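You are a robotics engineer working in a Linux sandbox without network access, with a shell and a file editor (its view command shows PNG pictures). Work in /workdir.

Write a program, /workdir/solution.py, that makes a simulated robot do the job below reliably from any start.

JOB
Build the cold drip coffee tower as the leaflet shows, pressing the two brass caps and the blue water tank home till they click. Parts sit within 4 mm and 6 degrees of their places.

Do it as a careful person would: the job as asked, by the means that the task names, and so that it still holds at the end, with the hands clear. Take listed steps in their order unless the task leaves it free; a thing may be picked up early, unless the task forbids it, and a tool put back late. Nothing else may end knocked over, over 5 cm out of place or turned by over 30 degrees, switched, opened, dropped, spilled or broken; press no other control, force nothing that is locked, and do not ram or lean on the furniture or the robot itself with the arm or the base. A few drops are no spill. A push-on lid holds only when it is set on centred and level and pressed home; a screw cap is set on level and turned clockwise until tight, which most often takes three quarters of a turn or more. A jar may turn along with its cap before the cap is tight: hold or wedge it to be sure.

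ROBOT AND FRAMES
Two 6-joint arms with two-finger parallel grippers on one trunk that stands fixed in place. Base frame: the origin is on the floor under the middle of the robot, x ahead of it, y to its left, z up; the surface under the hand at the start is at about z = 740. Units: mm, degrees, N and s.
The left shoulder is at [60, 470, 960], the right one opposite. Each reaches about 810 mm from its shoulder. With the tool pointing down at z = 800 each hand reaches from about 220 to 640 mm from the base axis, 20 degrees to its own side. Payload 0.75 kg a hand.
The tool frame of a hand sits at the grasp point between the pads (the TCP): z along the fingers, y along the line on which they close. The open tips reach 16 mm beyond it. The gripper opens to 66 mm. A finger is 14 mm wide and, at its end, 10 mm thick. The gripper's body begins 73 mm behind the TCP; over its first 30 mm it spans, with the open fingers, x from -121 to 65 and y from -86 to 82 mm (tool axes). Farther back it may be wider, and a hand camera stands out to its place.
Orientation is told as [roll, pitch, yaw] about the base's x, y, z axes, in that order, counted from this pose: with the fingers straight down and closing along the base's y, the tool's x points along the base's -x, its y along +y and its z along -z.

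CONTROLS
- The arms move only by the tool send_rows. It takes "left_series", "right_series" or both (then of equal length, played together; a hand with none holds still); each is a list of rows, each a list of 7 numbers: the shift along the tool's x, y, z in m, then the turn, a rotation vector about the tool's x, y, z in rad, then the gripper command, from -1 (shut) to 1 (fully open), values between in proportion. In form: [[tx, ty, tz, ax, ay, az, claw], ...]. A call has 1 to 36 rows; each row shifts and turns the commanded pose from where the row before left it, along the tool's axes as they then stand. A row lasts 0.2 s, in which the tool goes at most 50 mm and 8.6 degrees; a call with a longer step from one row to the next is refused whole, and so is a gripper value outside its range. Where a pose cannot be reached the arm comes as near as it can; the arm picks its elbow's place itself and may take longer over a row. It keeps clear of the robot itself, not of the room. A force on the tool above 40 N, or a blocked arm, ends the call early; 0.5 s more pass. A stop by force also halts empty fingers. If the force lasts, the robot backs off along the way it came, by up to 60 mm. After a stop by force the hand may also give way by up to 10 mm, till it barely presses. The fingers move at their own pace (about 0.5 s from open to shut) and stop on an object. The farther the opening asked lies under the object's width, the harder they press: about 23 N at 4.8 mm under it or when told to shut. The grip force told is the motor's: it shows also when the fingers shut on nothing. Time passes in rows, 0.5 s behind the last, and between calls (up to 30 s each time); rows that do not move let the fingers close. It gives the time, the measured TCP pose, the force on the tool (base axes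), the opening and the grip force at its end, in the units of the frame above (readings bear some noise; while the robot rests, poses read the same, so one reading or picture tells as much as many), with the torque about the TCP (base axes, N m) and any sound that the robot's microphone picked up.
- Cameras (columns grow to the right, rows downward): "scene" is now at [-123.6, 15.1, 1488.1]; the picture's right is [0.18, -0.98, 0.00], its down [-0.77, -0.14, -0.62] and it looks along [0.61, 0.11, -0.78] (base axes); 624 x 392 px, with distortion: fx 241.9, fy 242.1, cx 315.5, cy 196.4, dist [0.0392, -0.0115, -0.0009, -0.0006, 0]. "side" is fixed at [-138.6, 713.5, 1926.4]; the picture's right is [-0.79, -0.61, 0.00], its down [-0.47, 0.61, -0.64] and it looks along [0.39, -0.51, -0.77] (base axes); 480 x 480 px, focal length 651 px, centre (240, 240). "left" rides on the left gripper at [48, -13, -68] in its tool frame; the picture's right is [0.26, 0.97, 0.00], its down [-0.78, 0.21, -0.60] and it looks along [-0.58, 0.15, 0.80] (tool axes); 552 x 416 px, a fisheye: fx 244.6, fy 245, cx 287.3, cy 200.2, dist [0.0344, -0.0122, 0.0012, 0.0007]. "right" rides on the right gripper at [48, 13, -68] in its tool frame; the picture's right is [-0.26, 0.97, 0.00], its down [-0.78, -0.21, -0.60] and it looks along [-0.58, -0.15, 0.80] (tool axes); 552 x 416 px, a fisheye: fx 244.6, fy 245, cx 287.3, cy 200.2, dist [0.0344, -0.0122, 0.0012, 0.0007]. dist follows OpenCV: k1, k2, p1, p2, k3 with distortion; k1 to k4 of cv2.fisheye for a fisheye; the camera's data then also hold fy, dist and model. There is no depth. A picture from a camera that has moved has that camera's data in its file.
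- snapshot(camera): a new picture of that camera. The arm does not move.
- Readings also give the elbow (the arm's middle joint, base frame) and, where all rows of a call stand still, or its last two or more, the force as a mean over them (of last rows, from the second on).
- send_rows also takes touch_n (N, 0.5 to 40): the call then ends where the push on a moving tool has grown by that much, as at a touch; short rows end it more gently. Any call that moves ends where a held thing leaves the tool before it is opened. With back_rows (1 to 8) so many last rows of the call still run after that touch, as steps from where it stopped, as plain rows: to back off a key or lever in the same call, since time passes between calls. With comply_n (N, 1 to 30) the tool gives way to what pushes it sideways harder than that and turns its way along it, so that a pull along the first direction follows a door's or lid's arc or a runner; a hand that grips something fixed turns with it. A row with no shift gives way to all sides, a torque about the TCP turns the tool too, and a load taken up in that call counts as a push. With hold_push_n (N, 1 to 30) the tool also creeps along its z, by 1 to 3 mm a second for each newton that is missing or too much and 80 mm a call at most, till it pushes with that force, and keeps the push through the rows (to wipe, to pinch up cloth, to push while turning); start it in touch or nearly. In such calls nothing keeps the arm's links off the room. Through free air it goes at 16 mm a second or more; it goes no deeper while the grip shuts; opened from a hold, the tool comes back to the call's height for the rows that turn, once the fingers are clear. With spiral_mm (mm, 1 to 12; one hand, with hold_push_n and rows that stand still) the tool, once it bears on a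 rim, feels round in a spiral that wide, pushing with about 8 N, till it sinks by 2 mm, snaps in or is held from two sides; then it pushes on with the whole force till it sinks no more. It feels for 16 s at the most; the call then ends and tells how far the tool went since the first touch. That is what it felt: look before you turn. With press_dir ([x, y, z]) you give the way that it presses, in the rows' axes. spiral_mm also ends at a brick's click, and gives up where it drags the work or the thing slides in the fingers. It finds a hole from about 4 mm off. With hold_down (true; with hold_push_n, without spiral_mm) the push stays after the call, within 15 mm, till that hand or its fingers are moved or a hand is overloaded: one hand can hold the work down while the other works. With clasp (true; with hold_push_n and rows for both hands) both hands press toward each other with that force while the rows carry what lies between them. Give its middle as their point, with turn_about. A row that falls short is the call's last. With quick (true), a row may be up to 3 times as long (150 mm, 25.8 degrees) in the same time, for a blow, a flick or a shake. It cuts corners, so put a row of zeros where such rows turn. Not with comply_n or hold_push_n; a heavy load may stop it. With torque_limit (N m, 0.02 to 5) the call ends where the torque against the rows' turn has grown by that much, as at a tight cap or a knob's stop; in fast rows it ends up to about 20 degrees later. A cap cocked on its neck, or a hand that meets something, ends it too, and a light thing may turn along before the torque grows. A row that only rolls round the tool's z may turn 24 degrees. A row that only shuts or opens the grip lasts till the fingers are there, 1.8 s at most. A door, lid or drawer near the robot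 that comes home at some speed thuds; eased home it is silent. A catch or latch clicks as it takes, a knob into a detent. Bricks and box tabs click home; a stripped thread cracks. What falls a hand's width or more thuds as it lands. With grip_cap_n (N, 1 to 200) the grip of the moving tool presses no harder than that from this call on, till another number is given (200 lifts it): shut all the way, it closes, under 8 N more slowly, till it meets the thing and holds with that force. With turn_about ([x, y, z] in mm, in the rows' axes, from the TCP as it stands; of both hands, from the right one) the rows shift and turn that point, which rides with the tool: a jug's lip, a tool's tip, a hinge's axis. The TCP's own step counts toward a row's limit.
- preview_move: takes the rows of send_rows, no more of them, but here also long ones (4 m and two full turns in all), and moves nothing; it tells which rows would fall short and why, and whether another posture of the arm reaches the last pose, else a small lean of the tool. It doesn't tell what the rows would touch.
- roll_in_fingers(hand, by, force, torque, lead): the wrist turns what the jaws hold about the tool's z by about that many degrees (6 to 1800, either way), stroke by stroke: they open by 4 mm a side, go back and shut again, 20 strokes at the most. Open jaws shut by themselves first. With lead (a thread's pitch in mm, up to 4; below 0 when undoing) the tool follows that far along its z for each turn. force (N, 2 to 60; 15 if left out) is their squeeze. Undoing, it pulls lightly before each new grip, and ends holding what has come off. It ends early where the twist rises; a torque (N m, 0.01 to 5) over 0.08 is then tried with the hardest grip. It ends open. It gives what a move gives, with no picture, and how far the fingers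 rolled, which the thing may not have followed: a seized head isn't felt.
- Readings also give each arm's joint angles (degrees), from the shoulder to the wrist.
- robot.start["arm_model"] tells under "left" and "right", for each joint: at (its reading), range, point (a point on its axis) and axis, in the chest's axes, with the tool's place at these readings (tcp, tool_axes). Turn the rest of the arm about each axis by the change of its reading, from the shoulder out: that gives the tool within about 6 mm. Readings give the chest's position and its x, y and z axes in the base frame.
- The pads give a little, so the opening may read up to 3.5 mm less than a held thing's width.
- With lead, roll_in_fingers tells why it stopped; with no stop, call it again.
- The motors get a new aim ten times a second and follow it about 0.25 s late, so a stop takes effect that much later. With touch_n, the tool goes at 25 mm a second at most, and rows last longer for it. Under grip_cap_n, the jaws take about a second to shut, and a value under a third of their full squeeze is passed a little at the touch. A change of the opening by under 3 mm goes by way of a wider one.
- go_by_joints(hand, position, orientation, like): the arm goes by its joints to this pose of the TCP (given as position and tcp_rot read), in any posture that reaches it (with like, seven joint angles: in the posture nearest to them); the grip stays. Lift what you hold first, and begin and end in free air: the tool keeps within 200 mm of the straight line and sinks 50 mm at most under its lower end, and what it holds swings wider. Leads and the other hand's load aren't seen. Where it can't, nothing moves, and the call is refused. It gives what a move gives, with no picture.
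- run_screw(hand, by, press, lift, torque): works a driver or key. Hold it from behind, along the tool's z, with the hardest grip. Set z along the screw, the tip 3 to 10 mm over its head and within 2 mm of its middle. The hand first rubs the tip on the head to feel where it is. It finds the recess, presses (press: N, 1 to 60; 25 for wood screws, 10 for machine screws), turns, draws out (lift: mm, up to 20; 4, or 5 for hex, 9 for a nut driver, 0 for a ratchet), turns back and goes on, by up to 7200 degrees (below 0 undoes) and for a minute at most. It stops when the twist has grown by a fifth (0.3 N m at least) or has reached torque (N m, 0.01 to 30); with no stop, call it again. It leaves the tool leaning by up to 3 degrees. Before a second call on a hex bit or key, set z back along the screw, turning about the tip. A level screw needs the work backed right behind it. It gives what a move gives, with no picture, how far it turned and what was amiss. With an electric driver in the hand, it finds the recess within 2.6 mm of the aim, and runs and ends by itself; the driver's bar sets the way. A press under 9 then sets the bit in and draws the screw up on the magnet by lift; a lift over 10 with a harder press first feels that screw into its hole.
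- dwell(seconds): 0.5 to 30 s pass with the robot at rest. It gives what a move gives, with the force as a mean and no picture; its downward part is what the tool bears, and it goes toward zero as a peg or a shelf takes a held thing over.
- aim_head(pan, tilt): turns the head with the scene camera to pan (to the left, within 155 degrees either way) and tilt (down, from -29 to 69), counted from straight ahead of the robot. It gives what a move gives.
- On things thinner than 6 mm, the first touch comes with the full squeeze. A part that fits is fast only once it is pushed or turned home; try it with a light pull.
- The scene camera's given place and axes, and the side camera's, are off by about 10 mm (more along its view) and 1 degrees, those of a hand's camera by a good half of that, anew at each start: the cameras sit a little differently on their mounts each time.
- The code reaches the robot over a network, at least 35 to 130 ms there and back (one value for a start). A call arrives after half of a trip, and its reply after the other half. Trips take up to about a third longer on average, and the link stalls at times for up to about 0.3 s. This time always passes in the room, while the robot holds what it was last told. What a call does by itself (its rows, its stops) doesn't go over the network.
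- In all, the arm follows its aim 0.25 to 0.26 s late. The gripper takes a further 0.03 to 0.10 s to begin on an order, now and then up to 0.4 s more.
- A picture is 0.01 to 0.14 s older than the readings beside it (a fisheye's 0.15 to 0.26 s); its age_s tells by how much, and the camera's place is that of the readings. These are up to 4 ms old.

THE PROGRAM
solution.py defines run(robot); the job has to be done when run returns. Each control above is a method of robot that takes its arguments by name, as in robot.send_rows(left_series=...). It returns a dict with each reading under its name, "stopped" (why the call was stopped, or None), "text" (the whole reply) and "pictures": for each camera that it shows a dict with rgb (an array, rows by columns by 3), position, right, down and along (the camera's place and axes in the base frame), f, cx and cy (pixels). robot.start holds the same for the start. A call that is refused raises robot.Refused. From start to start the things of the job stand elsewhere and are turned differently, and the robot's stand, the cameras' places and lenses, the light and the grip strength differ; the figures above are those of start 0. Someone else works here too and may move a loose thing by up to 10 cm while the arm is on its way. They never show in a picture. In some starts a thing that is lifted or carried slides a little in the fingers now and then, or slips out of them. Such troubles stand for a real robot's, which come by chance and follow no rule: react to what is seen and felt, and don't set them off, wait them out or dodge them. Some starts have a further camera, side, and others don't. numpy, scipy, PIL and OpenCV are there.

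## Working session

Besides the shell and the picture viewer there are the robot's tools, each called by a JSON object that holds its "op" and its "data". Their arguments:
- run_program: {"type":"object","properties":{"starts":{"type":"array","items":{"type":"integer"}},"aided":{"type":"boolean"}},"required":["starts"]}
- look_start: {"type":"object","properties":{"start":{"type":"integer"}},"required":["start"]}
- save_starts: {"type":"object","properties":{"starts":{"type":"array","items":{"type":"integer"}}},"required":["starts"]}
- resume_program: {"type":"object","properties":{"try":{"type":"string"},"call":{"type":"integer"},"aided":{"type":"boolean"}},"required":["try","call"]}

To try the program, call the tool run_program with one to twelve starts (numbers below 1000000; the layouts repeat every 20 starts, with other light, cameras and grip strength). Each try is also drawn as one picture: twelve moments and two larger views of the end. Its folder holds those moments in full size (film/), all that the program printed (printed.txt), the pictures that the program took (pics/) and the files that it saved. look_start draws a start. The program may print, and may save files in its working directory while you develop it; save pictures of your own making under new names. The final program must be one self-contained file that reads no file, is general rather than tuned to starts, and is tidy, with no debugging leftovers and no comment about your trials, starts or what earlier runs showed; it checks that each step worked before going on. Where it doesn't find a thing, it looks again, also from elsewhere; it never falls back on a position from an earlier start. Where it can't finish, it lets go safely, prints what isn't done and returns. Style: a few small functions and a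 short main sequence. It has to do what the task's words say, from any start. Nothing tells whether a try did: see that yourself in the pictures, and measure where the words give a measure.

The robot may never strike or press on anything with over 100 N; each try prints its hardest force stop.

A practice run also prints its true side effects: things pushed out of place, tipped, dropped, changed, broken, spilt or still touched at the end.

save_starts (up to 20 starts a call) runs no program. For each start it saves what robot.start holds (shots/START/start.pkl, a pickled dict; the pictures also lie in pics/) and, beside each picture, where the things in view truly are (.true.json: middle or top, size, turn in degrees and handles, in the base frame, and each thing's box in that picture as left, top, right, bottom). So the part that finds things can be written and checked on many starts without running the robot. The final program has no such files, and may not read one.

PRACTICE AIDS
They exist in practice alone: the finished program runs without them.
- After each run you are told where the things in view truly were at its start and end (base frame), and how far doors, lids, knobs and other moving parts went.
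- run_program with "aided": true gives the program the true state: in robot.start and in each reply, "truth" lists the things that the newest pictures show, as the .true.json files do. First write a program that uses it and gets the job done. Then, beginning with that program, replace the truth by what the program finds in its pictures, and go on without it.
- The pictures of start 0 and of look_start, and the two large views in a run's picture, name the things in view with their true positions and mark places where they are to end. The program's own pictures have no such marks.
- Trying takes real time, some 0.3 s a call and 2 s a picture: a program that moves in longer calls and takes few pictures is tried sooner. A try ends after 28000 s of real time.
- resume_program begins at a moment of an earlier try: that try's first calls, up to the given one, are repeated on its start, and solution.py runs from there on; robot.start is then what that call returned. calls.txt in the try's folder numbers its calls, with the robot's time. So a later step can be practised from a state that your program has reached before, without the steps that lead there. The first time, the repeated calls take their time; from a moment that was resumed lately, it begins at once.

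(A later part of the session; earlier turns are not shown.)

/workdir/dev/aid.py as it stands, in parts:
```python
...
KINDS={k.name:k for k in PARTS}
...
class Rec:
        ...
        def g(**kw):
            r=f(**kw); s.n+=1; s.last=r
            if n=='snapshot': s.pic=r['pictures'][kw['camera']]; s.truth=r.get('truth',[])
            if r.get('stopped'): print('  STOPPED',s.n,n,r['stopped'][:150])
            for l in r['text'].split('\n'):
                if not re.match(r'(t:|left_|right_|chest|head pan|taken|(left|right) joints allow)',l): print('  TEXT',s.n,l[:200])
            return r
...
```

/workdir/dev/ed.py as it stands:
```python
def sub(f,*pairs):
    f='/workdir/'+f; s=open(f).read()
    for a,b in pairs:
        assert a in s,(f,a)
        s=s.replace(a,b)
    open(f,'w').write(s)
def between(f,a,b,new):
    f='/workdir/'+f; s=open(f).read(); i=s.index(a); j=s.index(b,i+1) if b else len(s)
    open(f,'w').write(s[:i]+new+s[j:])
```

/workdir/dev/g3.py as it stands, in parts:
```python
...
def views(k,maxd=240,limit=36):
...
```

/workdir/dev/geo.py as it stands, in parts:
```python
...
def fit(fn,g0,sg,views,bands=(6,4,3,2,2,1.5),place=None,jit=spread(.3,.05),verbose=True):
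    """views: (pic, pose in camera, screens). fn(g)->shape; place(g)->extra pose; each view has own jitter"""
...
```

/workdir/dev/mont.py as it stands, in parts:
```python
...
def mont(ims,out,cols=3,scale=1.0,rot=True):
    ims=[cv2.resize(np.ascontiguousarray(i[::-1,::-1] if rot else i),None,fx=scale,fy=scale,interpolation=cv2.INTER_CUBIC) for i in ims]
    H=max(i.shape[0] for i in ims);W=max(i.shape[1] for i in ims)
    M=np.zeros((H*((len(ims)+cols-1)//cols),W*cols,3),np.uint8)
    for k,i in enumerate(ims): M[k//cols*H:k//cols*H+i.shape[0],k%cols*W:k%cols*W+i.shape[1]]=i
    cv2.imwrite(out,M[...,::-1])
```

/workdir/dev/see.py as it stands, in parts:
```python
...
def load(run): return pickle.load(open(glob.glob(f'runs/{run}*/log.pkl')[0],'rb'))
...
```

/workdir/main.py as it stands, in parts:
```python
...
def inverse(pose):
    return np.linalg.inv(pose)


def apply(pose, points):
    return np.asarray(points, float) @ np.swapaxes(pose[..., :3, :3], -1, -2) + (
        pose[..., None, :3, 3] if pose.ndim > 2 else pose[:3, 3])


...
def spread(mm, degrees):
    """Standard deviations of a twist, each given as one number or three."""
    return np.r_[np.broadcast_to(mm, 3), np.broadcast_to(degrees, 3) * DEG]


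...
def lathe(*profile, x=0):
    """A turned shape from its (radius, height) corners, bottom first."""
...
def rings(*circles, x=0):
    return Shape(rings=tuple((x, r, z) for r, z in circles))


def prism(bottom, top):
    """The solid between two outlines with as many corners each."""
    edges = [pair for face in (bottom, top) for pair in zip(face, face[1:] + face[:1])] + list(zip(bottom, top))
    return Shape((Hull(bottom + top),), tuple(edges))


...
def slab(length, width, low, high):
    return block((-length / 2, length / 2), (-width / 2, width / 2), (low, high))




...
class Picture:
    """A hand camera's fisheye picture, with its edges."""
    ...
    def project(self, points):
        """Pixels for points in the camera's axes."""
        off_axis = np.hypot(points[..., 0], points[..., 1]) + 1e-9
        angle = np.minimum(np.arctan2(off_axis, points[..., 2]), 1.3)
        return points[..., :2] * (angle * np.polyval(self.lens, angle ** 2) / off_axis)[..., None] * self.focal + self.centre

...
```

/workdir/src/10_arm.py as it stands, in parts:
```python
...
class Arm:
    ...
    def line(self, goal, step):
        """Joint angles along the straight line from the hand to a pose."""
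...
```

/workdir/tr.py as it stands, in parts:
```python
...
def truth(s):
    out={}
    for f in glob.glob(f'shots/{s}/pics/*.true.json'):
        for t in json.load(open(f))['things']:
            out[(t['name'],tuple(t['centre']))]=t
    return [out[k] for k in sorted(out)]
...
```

View /workdir/start0/pics/000_scene.png

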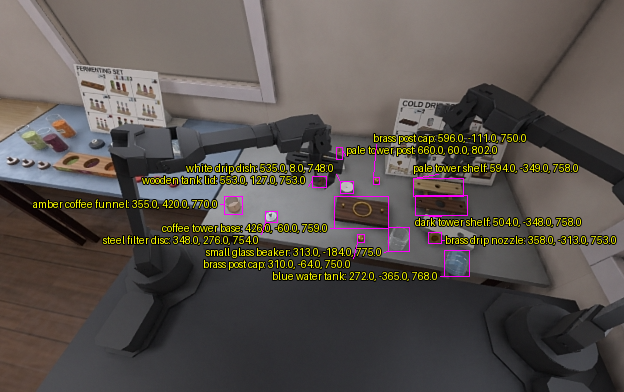

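```bash
cd /workdir; cat dev/off.py dev/g3.py dev/g4.py dev/zoom.py dev/see.py dev/grid.py dev/geo.py tr.py; python3 -c "
import tr,json
for t in tr.truth(1): print(t)
"
```

```text
"offline helpers"
import sys,pickle; sys.path[:0]=['/workdir/dev','/workdir']
from main import *
from mont import mont
np.set_printoptions(precision=2,suppress=True,linewidth=200)
class Fake:
    def __init__(s,start): s.start=start
def arms_of(start):
    b=Belief(); arms=[]; arms+=[Arm(Fake(start),h,b,arms) for h in('left','right')]; return b,{a.name:a for a in arms}
def overlay(rgb,pic,items,scale=2,gam=0.7):
    im=cv2.resize((255*(rgb/255)**gam).astype(np.uint8),None,fx=scale,fy=scale,interpolation=cv2.INTER_CUBIC)
    for k,(shape,pose,screens) in enumerate(items):
        P,_=visible_outline(pic,shape,pose,screens,3)
        for u,v in pic.project(apply(pose,P)): cv2.circle(im,(int(round((u+.5)*scale-.5)),int(round((v+.5)*scale-.5))),0 if scale<3 else 1,(0,255,0),-1)
    return im
def ortho(v,o,a,b,ra,rb,ppm,grid=10,gam=0.7):
    pic=Picture(v['data']); A,B=np.meshgrid(np.arange(ra[0],ra[1],1/ppm),np.arange(rb[0],rb[1],1/ppm))
    uv=pic.project(apply(inverse(v['cam']),np.asarray(o)+A[...,None]*np.array(a)+B[...,None]*np.array(b)))
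    im=cv2.remap(v['data']['rgb'],np.float32(uv),None,cv2.INTER_CUBIC); im=(255*(im/255)**gam).astype(np.uint8); g=im.copy()
    for k,(r,f) in enumerate(((ra,0),(rb,1))):
        for w in range(int(np.ceil(r[0]/grid))*grid,int(r[1]),grid):
            x=int((w-r[0])*ppm); cv2.line(g,*(((0,x),(9999,x)) if f else ((x,0),(x,9999))),(255,0,0) if w==0 else (0,120,255),1)
            if w%(2*grid)==0:
                for I in(im,g): cv2.putText(I,str(w),(1,x-1) if f else (x+1,12),0,0.4,(255,0,0))
    return cv2.addWeighted(im,0.75,g,0.25,0)
from see import *
from geo import fit
from aid import kname
RUNS=['014_start1','016_start1','017_start41','017_start8']+[a for a in sys.argv if a[0]=='0']
def views(k,maxd=240,limit=36):
    out=[]
    for r in RUNS:
        last={}; hands={}
        for v in load(r)['looks']:
            back=inverse(v['cam']); hands[v['h']]=v
            for j,t in enumerate(v['things']):
                if t[0]!=k.name or t[2] is None or t[2]<0.3: continue
                c=apply(t[1],[0,0,top(k)/2]); tr=[u for u in v['truth'] if kname(u['name'])==k.name and norm(u['centre']-c)<6 and u['tilt']<4]
                P=back@t[1]; key=(v['h'],tuple(np.round(inverse(P)[:3,3]/25))); d=apply(back,c)
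                if not tr or norm(d)>maxd or key in last or d[2]/norm(d)<.75 or abs(d[1])/norm(d)>.55: continue
                scr=[(fingers(v['opening']),back@v['hand'])]+[(KINDS[u[0]].shape,back@u[1]) for u in v['things'] if u is not t and u[0] in KINDS and not KINDS[u[0]].clear]
                o=hands.get('left' if v['h']=='right' else 'right')
                if o and j<len(o['things']) and o['things'][j][3]: scr.append((fingers(o['opening'])+PALM,P@inverse(o['things'][j][1])@o['hand']))
                last[key]=1; out.append((norm(d)-60*(inverse(P)[2,3]<top(k)+30),v,scr,P))
    out.sort(key=lambda e:e[0])
    return [(Picture(v['data']),P,scr) for _,v,scr,P in out[:limit]]
M={
'funnel':(lambda g:lathe((g[0],0),(g[1],g[2]),(g[1],g[3]),(26,g[3]),(26,60))+rings((g[4],60)),[15.5,17.5,2.5,19,23],1.),
'tank':(lambda g:lathe((g[0],0),(g[0],g[1]),(g[2],g[1]),(29,g[3]),(29,72))+rings((g[4],72),(29.1,g[5]-g[7]),(29.1,g[5]+g[7]),(29.1,g[6]-g[7]),(29.1,g[6]+g[7])),[8.5,10.5,25,19,26,36,55,.6],[1,1,1,1,1,2,2,.001]),
'beaker':(lambda g:lathe((g[0],0),(g[1],70))+rings((g[2],70),*[(g[0]+(g[1]-g[0])*z/70+.1,z+s*g[6]) for z in g[3:6] for s in(-1,1)]),[28,28,25.5,22,37,51,.45],[.01,.01,1,3,3,3,.001]),
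'filter':(lambda g:lathe((21.5,0),(21.5,g[0]),(g[1],g[0]),(g[1],g[2]),(g[3],g[2]),(g[3],g[4]),(g[5],28)),[3,3,15,6,26.5,4.5],1.),
'dish':(lambda g:lathe((g[0],0),(g[1],g[2]),(g[1],g[3]),(27.5,g[3]),(27.5,17)),[20.5,22,2,7],1.),
'cap':(lambda g:lathe((11,0),(11,g[0]),(g[1],g[2]),(g[3],20)),[13,9,17,5],1.),
'nozzle':(lambda g:lathe((g[0],0),(g[0],g[1]),(g[2],g[1]),(g[2],g[3]),(g[4],g[3]),(g[4],34))+rings((g[5],34)),[2,8,9,18,17.7,11],[1,2,1,1,.5,1]),
'lid':(lambda g:lathe((g[0],0),(g[0],g[1]),(29,g[1]),(29,g[2]),(g[3],g[2]),(g[3],g[4]),(g[5],26)),[25,7,12,9,24,7],1.),
'dark post':(lambda g:lathe((g[0],0),(g[0],g[1]),(g[2],g[1]),(g[2],g[3]),(g[4],119)),[10.5,92,5,117,3.5],[.2,1,1,1,1]),
'pale post':(lambda g:lathe((g[0],0),(g[0],g[1]),(g[2],g[1]),(g[2],g[3]),(g[4],g[3]),(g[4],g[5]),(g[6],100)),[10.5,80,5,89,4,98.5,3],[.2,1,1,1,1,1,1]),
'dark shelf':(lambda g:slab(180,56,0,9)+rings((g[0],9),x=g[1])+rings((g[0],9),x=-g[1])+rings((g[2],9)),[6,72,18],1.),
'pale shelf':(lambda g:slab(180,56,0,9)+rings((g[0],9),x=g[1])+rings((g[0],9),x=-g[1])+rings((g[2],9)),[6,72,10],1.),
'base':(lambda g:slab(200,110,0,g[0])+slab(g[1],g[2],g[0],g[3])+lathe((g[4],g[3]),(g[4],g[5]),(g[6],38),x=g[7])+lathe((g[4],g[3]),(g[4],g[5]),(g[6],38),x=-g[7])+rings((g[8],g[9]),(g[10],g[9]),(g[8],g[3]+.3)),[5,196,106,20,5,36,3.5,72,34,24,30],1.),
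}
if __name__=='__main__':
  for n in [a.replace('_',' ') for a in sys.argv[1:] if a[0]!='0'] or M:
    fn,g0,sg=M[n]; V=views(KINDS[n],300 if n in('base',) or 'shelf' in n else 240); print(n,end=' '); g,U=fit(fn,np.array(g0,float),sg,V,bands=(5,4,3,2,2,1.5,1.5),jit=spread(1.5,1.0 if KINDS[n].round else .4))
    pickle.dump((g,[(v[1]@twist(u)) for v,u in zip(V,U)]),open(f'v/g_{n}.pkl','wb'))
from g3 import *
def zo(pic,shape,P,scr,z,R,px=360):
    c=apply(P,[0,0,z]); f=c/norm(c); r=np.cross(f,P[:3,2]); r/=norm(r); d=np.cross(f,r); g=np.linspace(-R,R,px); A,B=np.meshgrid(g,g)
    im=cv2.remap(pic.raw,np.float32(pic.project(c+A[...,None]*r+B[...,None]*d)),None,cv2.INTER_LANCZOS4); im=(255*(im/255)**.75).astype(np.uint8)
    p,_=visible_outline(pic,shape,P,scr,3.5); p=apply(P,p); p=p*(norm(c)/(p@f))[:,None]-c
    for x,y in zip(p@r,p@d): cv2.circle(im,(int((x+R)/2/R*(px-1)+.5),int((y+R)/2/R*(px-1)+.5)),1,(0,255,0),-1)
    return im
_i=Picture.__init__
def init(s,d): _i(s,d); s.raw=d['rgb']
Picture.__init__=init
ims=[]
for a in [a for a in sys.argv[1:] if a[0]!='0']:
    n,idx,*zr=a.split(':'); n=n.replace('_',' '); g,Ps=pickle.load(open(f'v/g_{n}.pkl','rb')); V=views(KINDS[n],300 if n in('base',) or 'shelf' in n else 240); k=KINDS[n]
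    for i in map(int,idx.split(',')): ims.append(zo(V[i][0],M[n][0](g),Ps[i],V[i][2],float(zr[0]) if zr else top(k)/2,float(zr[1]) if zr else 1.2*max(norm(h.corners-[0,0,top(k)/2],axis=1).max() for h in k.shape.hulls)))
mont(ims,'v/a.png',4,rot=False)
"zoom.py RUN i[:name] ... upright zoomed views; -n no overlay; -p pixels; -m mm field"
from see import *
def zoom(v,name=None,px=440,over=True,field=None,z=None):
    T=[t for t in v['things'] if t[0]==name] if name else [v['things'][v['focus']]]; t=min(T,key=lambda t:norm(t[1][:3,3]-v['cam'][:3,3])); k=KINDS[t[0]]; P=inverse(v['cam'])@t[1]; pic=Picture(v['data'])
    c=apply(P,[0,0,top(k)/2 if z is None else z]); f=c/norm(c); r=np.cross(f,P[:3,2]); r/=norm(r); d=np.cross(f,r)
    R=field or 1.25*max(norm(h.corners-[0,0,top(k)/2],axis=1).max() for h in k.shape.hulls); g=np.linspace(-R,R,px); A,B=np.meshgrid(g,g)
    im=cv2.remap(v['data']['rgb'],np.float32(pic.project(c+A[...,None]*r+B[...,None]*d)),None,cv2.INTER_LANCZOS4); im=(255*(im/255)**.75).astype(np.uint8)
    if over:
        for u in v['things'] if field else [t]:
            if u[0] not in KINDS: continue
            Q=inverse(v['cam'])@u[1]; p,_=visible_outline(pic,KINDS[u[0]].shape,Q,[],3); p=apply(Q,p); p=p[p@f>10]; p=p*(norm(c)/(p@f))[:,None]-c
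            for x,y in zip(p@r,p@d): cv2.circle(im,(int((x+R)/2/R*(px-1)+.5),int((y+R)/2/R*(px-1)+.5)),1,(0,255,0),-1)
    return im
if __name__=='__main__':
    a=sys.argv[2:]; o={x[1]:float(x[2:] or 1) for x in a if x[0]=='-'}; L=load(sys.argv[1])['looks']
    mont([zoom(L[int(i.split(':')[0])],(i.split(':')[1:]or[''])[0].replace('_',' '),int(o.get('p',360)),'n' not in o,o.get('m'),o.get('z')) for i in a if i[0]!='-'],'v/a.png',int(o.get('w',4)),rot=False)
"see.py RUN i j k ... : looks with overlay (crop around focus if -c)"
from off import *
from aid import KINDS,top
import glob
def load(run): return pickle.load(open(glob.glob(f'runs/{run}*/log.pkl')[0],'rb'))
def show(v,crop=0,scale=2,over=True):
    pic=Picture(v['data']); back=inverse(v['cam']); T=[(KINDS.get(t[0],None),back@t[1]) for t in v['things']]; T=[t for t in T if t[0]]
    F=(fingers(v['opening']),back@v['hand']); items=[(k.shape,P,[F]+[(q.shape,Q) for q,Q in T if Q is not P and not q.clear]) for k,P in T if P[2,3]>-50 and norm(P[:3,3])<600]
    im=overlay(v['data']['rgb'],pic,items if over else [],scale)
    if crop:
        t=v['things'][v['focus']]; c=pic.project(apply(back@t[1],[0,0,top(KINDS[t[0]])/4])); c=np.clip(c,crop,np.array([552,416])-crop); a=((c-crop)*scale).astype(int); im=im[a[1]:a[1]+int(2*crop*scale),a[0]:a[0]+int(2*crop*scale)]
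    return im
if __name__=='__main__':
    a=sys.argv[2:]; o={x[1]:float(x[2:] or 1) for x in a if x[0]=='-'}; L=load(sys.argv[1])['looks']
    mont([show(L[int(i)],int(o.get('c',0)),o.get('s',1.3),'n' not in o) for i in a if i[0]!='-'],'v/a.png',int(o.get('w',2)))
"grid.py RUN:i[:name] ... side ortho with mm grid"
from see import *
ims=[]; o={x[1]:float(x[2:] or 1) for x in sys.argv[1:] if x[0]=='-'}
for a in [x for x in sys.argv[1:] if x[0]!='-']:
    r,i,*n=a.split(':'); v=load(r)['looks'][int(i)]; T=[t for t in v['things'] if t[0]==n[0].replace('_',' ')] if n else [v['things'][v['focus']]]
    t=min(T,key=lambda t:norm(t[1][:3,3]-v['cam'][:3,3])); k=KINDS[t[0]]; P=t[1]; d=P[:3,3]-v['cam'][:3,3]; e=np.cross(d,P[:3,2]); e/=norm(e); R=max(top(k)/2+6,k.width/2+6,20)
    print(a,k.name,'eye',apply(inverse(P),v['cam'][:3,3])); ims.append(ortho(v,P[:3,3],e,-P[:3,2],(-R,R),(-top(k)/2-R,-top(k)/2+R),o.get('p',470)/2/R,5))
mont(ims,'v/a.png',int(o.get('w',3)),rot=False)
from off import *
import main
class FastHull:
    def __init__(s,c): pass
def fixed(shape,eye,counts=None,step=None):
    lines=[np.array(e,float) for e in shape.edges]
    for x,r0,z0,r1,z1 in shape.walls:
        g=(r0+(r1-r0)*(eye[2]-z0)/(z1-z0))/np.hypot(eye[0]-x,eye[1])
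        for side in(-1,1):
            a=np.arctan2(eye[1],eye[0]-x)+side*np.arccos(np.clip(g,-1,1)); lines.append(np.array([(x+r*np.cos(a),r*np.sin(a),z) for r,z in((r0,z0),(r1,z1))]))
    if counts is None: counts=[int(norm(b-a)/step) for a,b in lines]+[max(4,int(2*np.pi*r/step)) for x,r,z in shape.rings]
    P=[];W=[]
    for (a,b),n in zip(lines,counts): P.append(a+np.outer((np.arange(n)+.5)/max(n,1),b-a)); W.append(np.tile((b-a)/norm(b-a),(n,1)))
    for (x,r,z),n in zip(shape.rings,counts[len(lines):]):
        t=np.arange(n)*2*np.pi/n; P.append(np.c_[x+r*np.cos(t),r*np.sin(t),z+0*t]); W.append(np.c_[-np.sin(t),np.cos(t),0*t])
    return np.vstack(P),np.vstack(W),counts
def light(fn,g):
    H=main.Hull; main.Hull=FastHull
    try: return fn(g)
    finally: main.Hull=H
def fit(fn,g0,sg,views,bands=(6,4,3,2,2,1.5),place=None,jit=spread(.3,.05),verbose=True):
    """views: (pic, pose in camera, screens). fn(g)->shape; place(g)->extra pose; each view has own jitter"""
    g=np.array(g0,float); sg=np.broadcast_to(sg,g.shape)+1e-6; n=len(g); place=place or (lambda g:np.eye(4)); U=np.zeros((len(views),6))
    for band in bands:
        sh=fn(g); shs=[light(fn,g+1e-3*e) for e in np.eye(n)]; obs=[]
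        for v,(pic,T,scr) in enumerate(views):
            pose=T@place(g)@twist(U[v]); eye=inverse(pose)[:3,3]; P,W,c=fixed(sh,eye,None,3*norm(eye)/245)
            ok=pic.shows(pic.project(apply(pose,P)))&~hidden(P,eye,sh,-.2)
            for s,pl in scr:
                back=inverse(pl); ok[ok]=~hidden(apply(back@pose,P[ok]),back[:3,3],s,1.)
            if ok.sum()<10: continue
            uv,nn=pic.lines(apply(pose,P[ok]),W[ok]@pose[:3,:3].T); off,cl=pic.nearest_edges(uv,nn,band)
            Jg=np.array([((pic.project(apply(T@place(g+1e-3*e)@twist(U[v]),fixed(s,eye,c)[0][ok]))-uv)*nn).sum(1)/1e-3 for e,s in zip(np.eye(n),shs)]).T
            obs.append((v,off,cl,Jg,np.einsum('nik,ni->nk',pixel_slopes(pic,pose,P[ok]),nn)))
        d=np.zeros(n); dU=np.zeros_like(U); j=jit+1e-6
        for _ in range(4):
            H=np.diag(1/sg**2); b=(g0-g)/sg**2; keep=[]; ws=[]
            for v,off,cl,Jg,Ju in obs:
                w=cl/(1+((off-Jg@d-Ju@dU[v])/(.4*band))**2); ws.append(w.mean()); w=w/.25/(1+w.sum()/100)
                Hi=inverse(Ju.T@(w[:,None]*Ju)+np.diag(1/j**2)); X=Jg.T@(w[:,None]*Ju); bu=Ju.T@(w*off)-U[v]/j**2
                H+=Jg.T@(w[:,None]*Jg)-X@Hi@X.T; b+=Jg.T@(w*off)-X@Hi@bu; keep.append((v,Hi,X,bu))
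            d=np.linalg.solve(H,b)
            for v,Hi,X,bu in keep: dU[v]=Hi@(bu-X.T@d)
        g+=d; U+=dU
    if verbose: print(len(obs),'views, w %.2f'%np.mean(ws),g,'+-',np.sqrt(np.diag(inverse(H))))
    return g,U
import json,glob,pickle
def truth(s):
    out={}
    for f in glob.glob(f'shots/{s}/pics/*.true.json'):
        for t in json.load(open(f))['things']:
            out[(t['name'],tuple(t['centre']))]=t
    return [out[k] for k in sorted(out)]
if __name__=='__main__':
  for s in range(20):
    d=pickle.load(open(f'shots/{s}/start.pkl','rb'))
    print('==',s,d['left_position'],d['right_position'],d['head pan, tilt'],d['chest position'],list(d['pictures']),d['pictures']['scene']['position'])
    for t in truth(s): print('  ',t['name'][:20].ljust(20),[int(v) for v in t['centre']],[int(v) for v in t['size']],int(t['yaw']),t['tilt'])
{'name': 'amber coffee funnel', 'centre': [586.0, 22.0, 770.0], 'size': [52.0, 52.0, 60.0], 'yaw': 172.0, 'tilt': 0, 'foot_top_z': [740.0, 800.0], 'box': [183, 191, 193, 206]}
{'name': 'blue water tank', 'centre': [287.0, -288.0, 776.0], 'size': [58.0, 58.0, 72.0], 'yaw': -41.0, 'tilt': 0, 'foot_top_z': [740.0, 812.0], 'box': [19, 19, 66, 78]}
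{'name': 'brass drip nozzle', 'centre': [502.0, -97.0, 757.0], 'size': [36.0, 36.0, 34.0], 'yaw': 140.0, 'tilt': 0, 'foot_top_z': [740.0, 774.0], 'box': [115, 138, 135, 160]}
{'name': 'brass post cap', 'centre': [493.0, -153.0, 750.0], 'size': [22.0, 22.0, 20.0], 'yaw': 77.0, 'tilt': 0, 'foot_top_z': [740.0, 760.0], 'box': [101, 133, 114, 146]}
{'name': 'brass post cap', 'centre': [530.0, 79.0, 750.0], 'size': [22.0, 22.0, 20.0], 'yaw': 172.0, 'tilt': 0, 'foot_top_z': [740.0, 760.0], 'box': [203, 160, 214, 172]}
{'name': 'coffee tower base', 'centre': [369.0, 48.0, 759.0], 'size': [200.0, 110.0, 38.0], 'yaw': -89.0, 'tilt': 0, 'foot_top_z': [740.0, 778.0], 'box': [126, 38, 257, 132]}
{'name': 'dark tower post', 'centre': [660.0, 232.0, 811.0], 'size': [21.0, 21.0, 119.0], 'yaw': -115.0, 'tilt': 0, 'foot_top_z': [752.0, 871.0], 'box': [266, 219, 277, 266]}
{'name': 'dark tower post', 'centre': [684.0, 285.0, 811.0], 'size': [21.0, 21.0, 119.0], 'yaw': -115.0, 'tilt': 0, 'foot_top_z': [752.0, 871.0], 'box': [287, 229, 299, 274]}
{'name': 'dark tower shelf', 'centre': [472.0, -329.0, 758.0], 'size': [180.0, 56.0, 9.0], 'yaw': -85.0, 'tilt': 0, 'foot_top_z': [754.0, 763.0], 'box': [19, 102, 83, 153]}
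{'name': 'pale tower post', 'centre': [611.0, 127.0, 802.0], 'size': [21.0, 21.0, 100.0], 'yaw': -115.0, 'tilt': 0, 'foot_top_z': [752.0, 852.0], 'box': [217, 198, 234, 236]}
{'name': 'pale tower post', 'centre': [635.0, 179.0, 802.0], 'size': [21.0, 21.0, 100.0], 'yaw': -115.0, 'tilt': 0, 'foot_top_z': [752.0, 852.0], 'box': [242, 209, 256, 247]}
{'name': 'pale tower shelf', 'centre': [562.0, -321.0, 758.0], 'size': [180.0, 56.0, 9.0], 'yaw': -85.0, 'tilt': 0, 'foot_top_z': [754.0, 763.0], 'box': [34, 142, 90, 177]}
{'name': 'small glass beaker', 'centre': [395.0, -154.0, 775.0], 'size': [56.0, 56.0, 70.0], 'yaw': -90.0, 'tilt': 0, 'foot_top_z': [740.0, 810.0], 'box': [66, 77, 116, 127]}
{'name': 'steel filter disc', 'centre': [379.0, 245.0, 754.0], 'size': [43.0, 43.0, 28.0], 'yaw': -4.0, 'tilt': 0, 'foot_top_z': [740.0, 768.0], 'box': [294, 96, 319, 120]}
{'name': 'white drip dish', 'centre': [314.0, -152.0, 748.0], 'size': [55.0, 55.0, 17.0], 'yaw': -92.0, 'tilt': 0, 'foot_top_z': [740.0, 757.0], 'box': [76, 33, 115, 77]}
{'name': 'wooden tank lid', 'centre': [482.0, 254.0, 753.0], 'size': [58.0, 58.0, 26.0], 'yaw': 80.0, 'tilt': 0, 'foot_top_z': [740.0, 766.0], 'box': [284, 147, 314, 173]}
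```

```bash
cd /workdir; cat dev/ed.py dev/mont.py; python3 - <<'E'
import sys; sys.path[:0]=['dev']
from ed import *
between('dev/g3.py',"'base':(lambda","}\nif __name__","""'base':(lambda g:slab(200+g[0],110+g[0],0,g[1])+prism(*[[(x*(100+d/2),y*(55+d/2),z) for x,y in((-1,-1),(1,-1),(1,1),(-1,1))] for d,z in((g[12],g[1]),(g[12],g[3]))])+lathe((g[4],g[3]),(g[4],g[5]),(g[6],38),x=g[7])+lathe((g[4],g[3]),(g[4],g[5]),(g[6],38),x=-g[7])+lathe((g[8],g[3]),(g[8],g[9]))+rings((g[10],g[9])),[0,4.5,0,20,4.5,36,3.5,72,34,26,30.3,0,-4],[.3,1,1,.3,.5,1,.5,.2,1,1,1,1,2]),
""")
sub('dev/g3.py',("[28,28,25.5,22,37,51,.45]","[28,28,25.8,23.5,44,64,.45]"))
E
grep -n "'base'" dev/g3.py | cut -c1-200; time python3 dev/g3.py base beaker lid
```

```text
def sub(f,*pairs):
    f='/workdir/'+f; s=open(f).read()
    for a,b in pairs:
        assert a in s,(f,a)
        s=s.replace(a,b)
    open(f,'w').write(s)
def between(f,a,b,new):
    f='/workdir/'+f; s=open(f).read(); i=s.index(a); j=s.index(b,i+1) if b else len(s)
    open(f,'w').write(s[:i]+new+s[j:])
import sys,glob,pickle,numpy as np,cv2
def mont(ims,out,cols=3,scale=1.0,rot=True):
    ims=[cv2.resize(np.ascontiguousarray(i[::-1,::-1] if rot else i),None,fx=scale,fy=scale,interpolation=cv2.INTER_CUBIC) for i in ims]
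    H=max(i.shape[0] for i in ims);W=max(i.shape[1] for i in ims)
    M=np.zeros((H*((len(ims)+cols-1)//cols),W*cols,3),np.uint8)
    for k,i in enumerate(ims): M[k//cols*H:k//cols*H+i.shape[0],k%cols*W:k%cols*W+i.shape[1]]=i
    cv2.imwrite(out,M[...,::-1])
35:'base':(lambda g:slab(200+g[0],110+g[0],0,g[1])+prism(*[[(x*(100+d/2),y*(55+d/2),z) for x,y in((-1,-1),(1,-1),(1,1),(-1,1))] for d,z in((g[12],g[1]),(g[12],g[3]))])+lathe((g[4],g[3]),(g[4],g[5]),(g
39:    fn,g0,sg=M[n]; V=views(KINDS[n],300 if n in('base',) or 'shelf' in n else 240); print(n,end=' '); g,U=fit(fn,np.array(g0,float),sg,V,bands=(5,4,3,2,2,1.5,1.5),jit=spread(1.5,1.0 if KINDS[n].rou
base 24 views, w 0.69 [-0.5 -0.1  0.  18.5  4.3 37.1  4.2 72.1 34.  26.5 30.4  0.  -1.5] +- [0.1 0.1 1.  0.1 0.  0.3 0.1 0.1 0.  0.1 0.  1.  0.1]
beaker 24 views, w 0.52 [28.  28.  25.7 23.3 46.5 65.4  0.4] +- [0.  0.  0.  0.1 0.1 0.1 0. ]
lid 3 views, w 0.76 [22.7  7.8 12.8  8.4 24.2  7.2] +- [0.4 0.2 0.2 0.1 0.2 0.1]
real	0m20.115s
user	0m18.571s
sys	0m1.257s
```

```bash
cd /workdir; python3 - <<'E'
import sys; sys.path[:0]=['dev']
sys.argv=['x']
from g3 import *
V=views(KINDS['base'],300)
for i,(p,P,s) in enumerate(V): print(i,inverse(P)[:3,3])
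E
python3 dev/g4.py base:0,1,2,3,4,5,6,7:15:70
```

```text
0 [ 45.6 -42.2 137.4]
1 [ 46.8 -45.  156.6]
2 [ 48.4 -44.7 156.4]
3 [-118.9  -62.4  137.5]
4 [ 55.3 -50.4 192.8]
5 [ 56.  -49.5 193.8]
6 [-119.   -62.7  157. ]
7 [-113.7  -65.5  163.6]
8 [-118.   -65.3  164.9]
9 [-118.4  -61.6  170.8]
10 [-122.6  -61.7  172. ]
11 [ 90.1 -17.5 211. ]
12 [ 93.2 -12.4 217.5]
13 [-53.  -37.8 252.8]
14 [  70.2 -204.7  163.6]
15 [-53.4 -42.2 278.3]
16 [ 234.2 -120.3   81.7]
17 [ 236.  -118.8  104.1]
18 [-158.9 -144.5  207.6]
19 [ 237.8 -125.8  117.4]
20 [242.3 -44.1 169.6]
21 [244.5 -44.9 167.8]
22 [253.9 -50.4 158.8]
23 [137.1  94.4 265.3]
```

View /workdir/v/a.png

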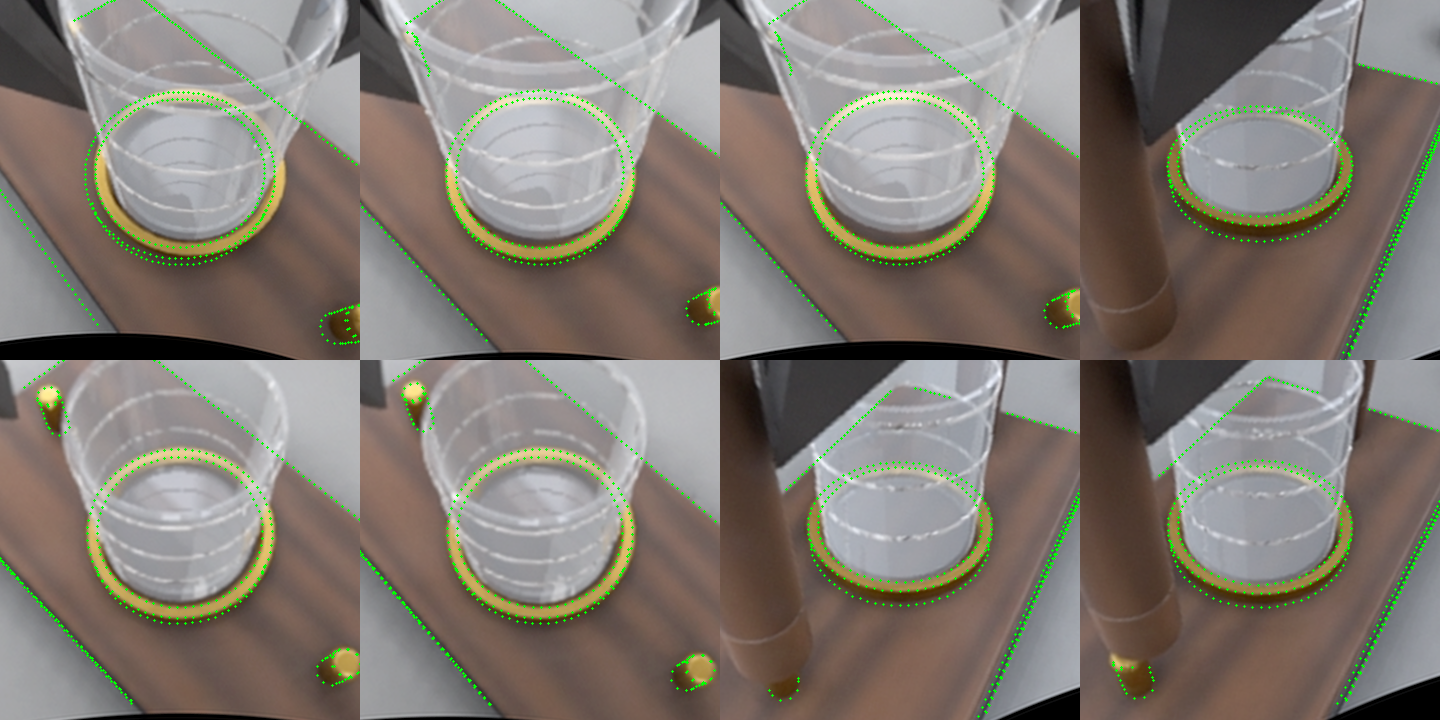

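```bash
cd /workdir; cat > dev/g5.py <<'E'
from g3 import *
_i=Picture.__init__
def init(s,d): _i(s,d); s.raw=d['rgb']
Picture.__init__=init
g,Ps=pickle.load(open('v/g_base.pkl','rb')); V=views(KINDS['base'],300)
def plane(i,o,a,b,ra,rb,ppm):
    pic=V[i][0]; A,B=np.meshgrid(np.arange(ra[0],ra[1],1/ppm),np.arange(rb[0],rb[1],1/ppm))
    im=cv2.remap(pic.raw,np.float32(pic.project(apply(Ps[i],np.asarray(o)+A[...,None]*np.array(a)+B[...,None]*np.array(b)))),None,cv2.INTER_CUBIC); im=(255*(im/255)**.6).astype(np.uint8); gg=im.copy()
    for w in range(-200,200,5):
        cv2.line(gg,(int((w-ra[0])*ppm),0),(int((w-ra[0])*ppm),999),(255,0,0) if w%20==0 else (0,120,255)); cv2.line(gg,(0,int((w-rb[0])*ppm)),(9999,int((w-rb[0])*ppm)),(255,0,0) if w%20==0 else (0,120,255))
    return cv2.addWeighted(im,.8,gg,.2,0)
mont([plane(i,[100,0,0],[0,1,0],[0,0,-1],(-70,70),(-30,10),5) for i in (16,17,19,20,21,22)]+[plane(i,[0,-55,0],[1,0,0],[0,0,-1],(-30,110),(-30,10),5) for i in (16,14)],'v/a.png',2,rot=False)
E
python3 dev/g5.py
```

```text
(no output)
```

View /workdir/v/a.png

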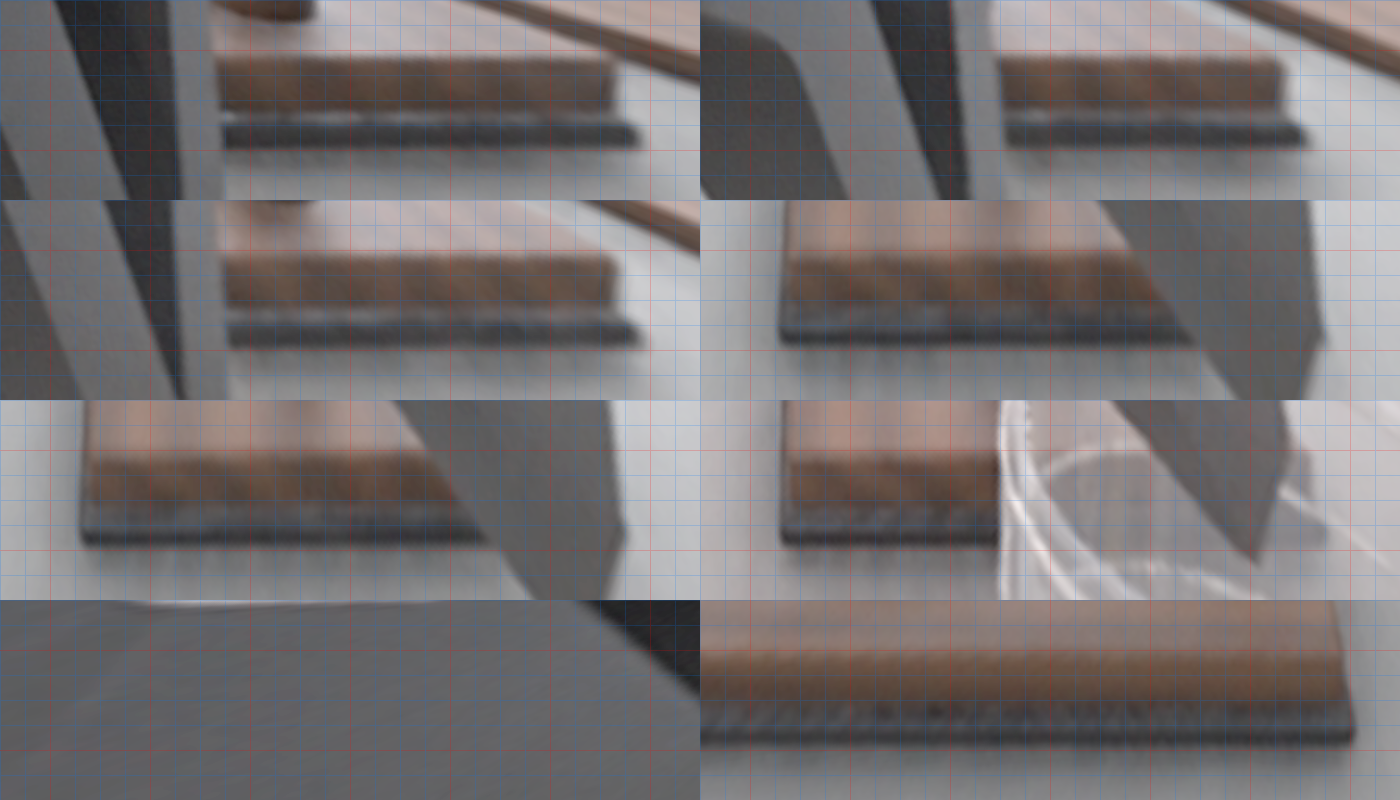

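```bash
cd /workdir; python3 - <<'E'
import sys; sys.path[:0]=['dev']
from ed import *
between('dev/g3.py',"'base':(lambda","}\nif __name__","""'base':(lambda g:slab(200,110,0,g[0])+slab(200-2*g[1],110-2*g[1],g[0],20)+lathe((g[2],20),(g[2],g[3]),(g[4],38),x=72)+lathe((g[2],20),(g[2],g[3]),(g[4],38),x=-72)+lathe((g[5],20),(g[5],g[6]))+rings((g[7],g[6])),[5,3,4.5,36.5,3.5,34,26,30.3],[1,1,.5,1,.5,.5,1,.5]),
""")
sub('dev/g3.py',("bands=(5,4,3,2,2,1.5,1.5)","bands=(3,3,2,2,1.5,1.5,1.5)"))
E
python3 dev/g3.py base; python3 dev/g4.py base:2,6,14,16,18,20,22,23:15:120
```

```text
base 24 views, w 0.64 [ 5.   2.7  4.4 37.7  4.2 33.9 26.7 30.1] +- [0.1 0.  0.  0.2 0.1 0.  0.1 0. ]
```

View /workdir/v/a.png

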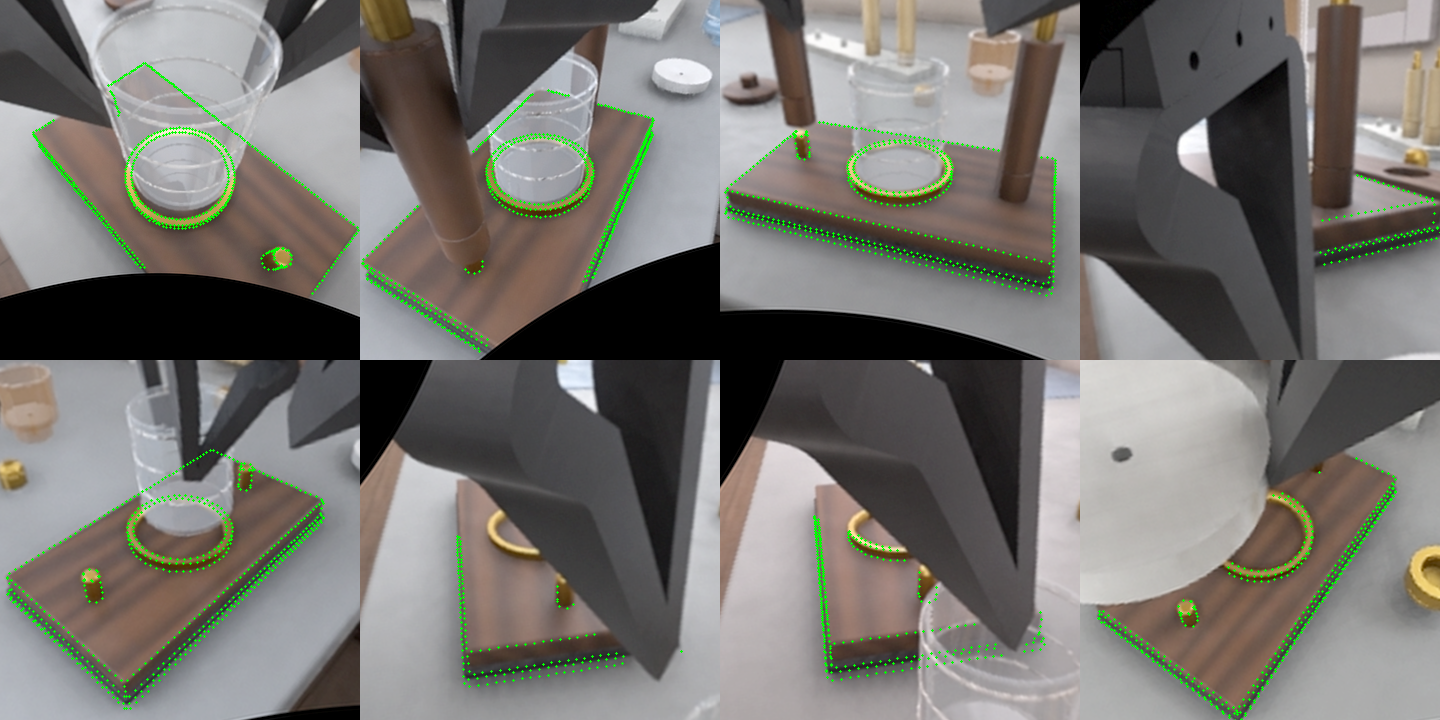

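```bash
cd /workdir; cat > dev/g6.py <<'E'
from g3 import *
def fn(g): return slab(200+g[8],110+g[8],g[9],g[0])+slab(200-2*g[1],110-2*g[1],g[0],20)+lathe((g[2],20),(g[2],g[3]),(g[4],38),x=72)+lathe((g[2],20),(g[2],g[3]),(g[4],38),x=-72)+lathe((g[5],20),(g[5],g[6]))+rings((g[7],g[6]))
V=views(KINDS['base'],420,60)
for z1,w,z0 in((8,3,4),(6,3,2),(5,3,0),(7,2,3)):
    g,U=fit(fn,np.array([z1,w,4.5,36.5,3.5,34,26,30.3,0,z0],float),[1,1,.5,1,.5,.5,1,.5,.2,1],V,bands=(3,3,2,2,1.5,1.5,1.5),jit=spread(2,.5))
E
time python3 dev/g6.py
```

```text
39 views, w 0.67 [ 8.9  2.6  4.4 37.7  4.2 33.9 26.7 30.1  0.2  3.8] +- [0.1 0.  0.  0.2 0.1 0.  0.1 0.  0.1 0.1]
39 views, w 0.68 [ 4.4  2.7  4.4 37.5  4.2 33.9 26.6 30.   0.4  4.1] +- [0.1 0.  0.  0.2 0.1 0.  0.1 0.  0.1 0.1]
39 views, w 0.68 [ 4.3  2.7  4.4 37.5  4.2 33.9 26.5 30.   0.4  4.1] +- [0.1 0.  0.  0.2 0.1 0.  0.1 0.  0.1 0.1]
39 views, w 0.67 [ 5.2  2.7  4.4 37.7  4.2 33.9 26.6 30.1  0.4  4.1] +- [0.1 0.  0.  0.2 0.1 0.  0.1 0.  0.1 0.1]
real	0m57.810s
user	0m56.988s
sys	0m0.800s
```

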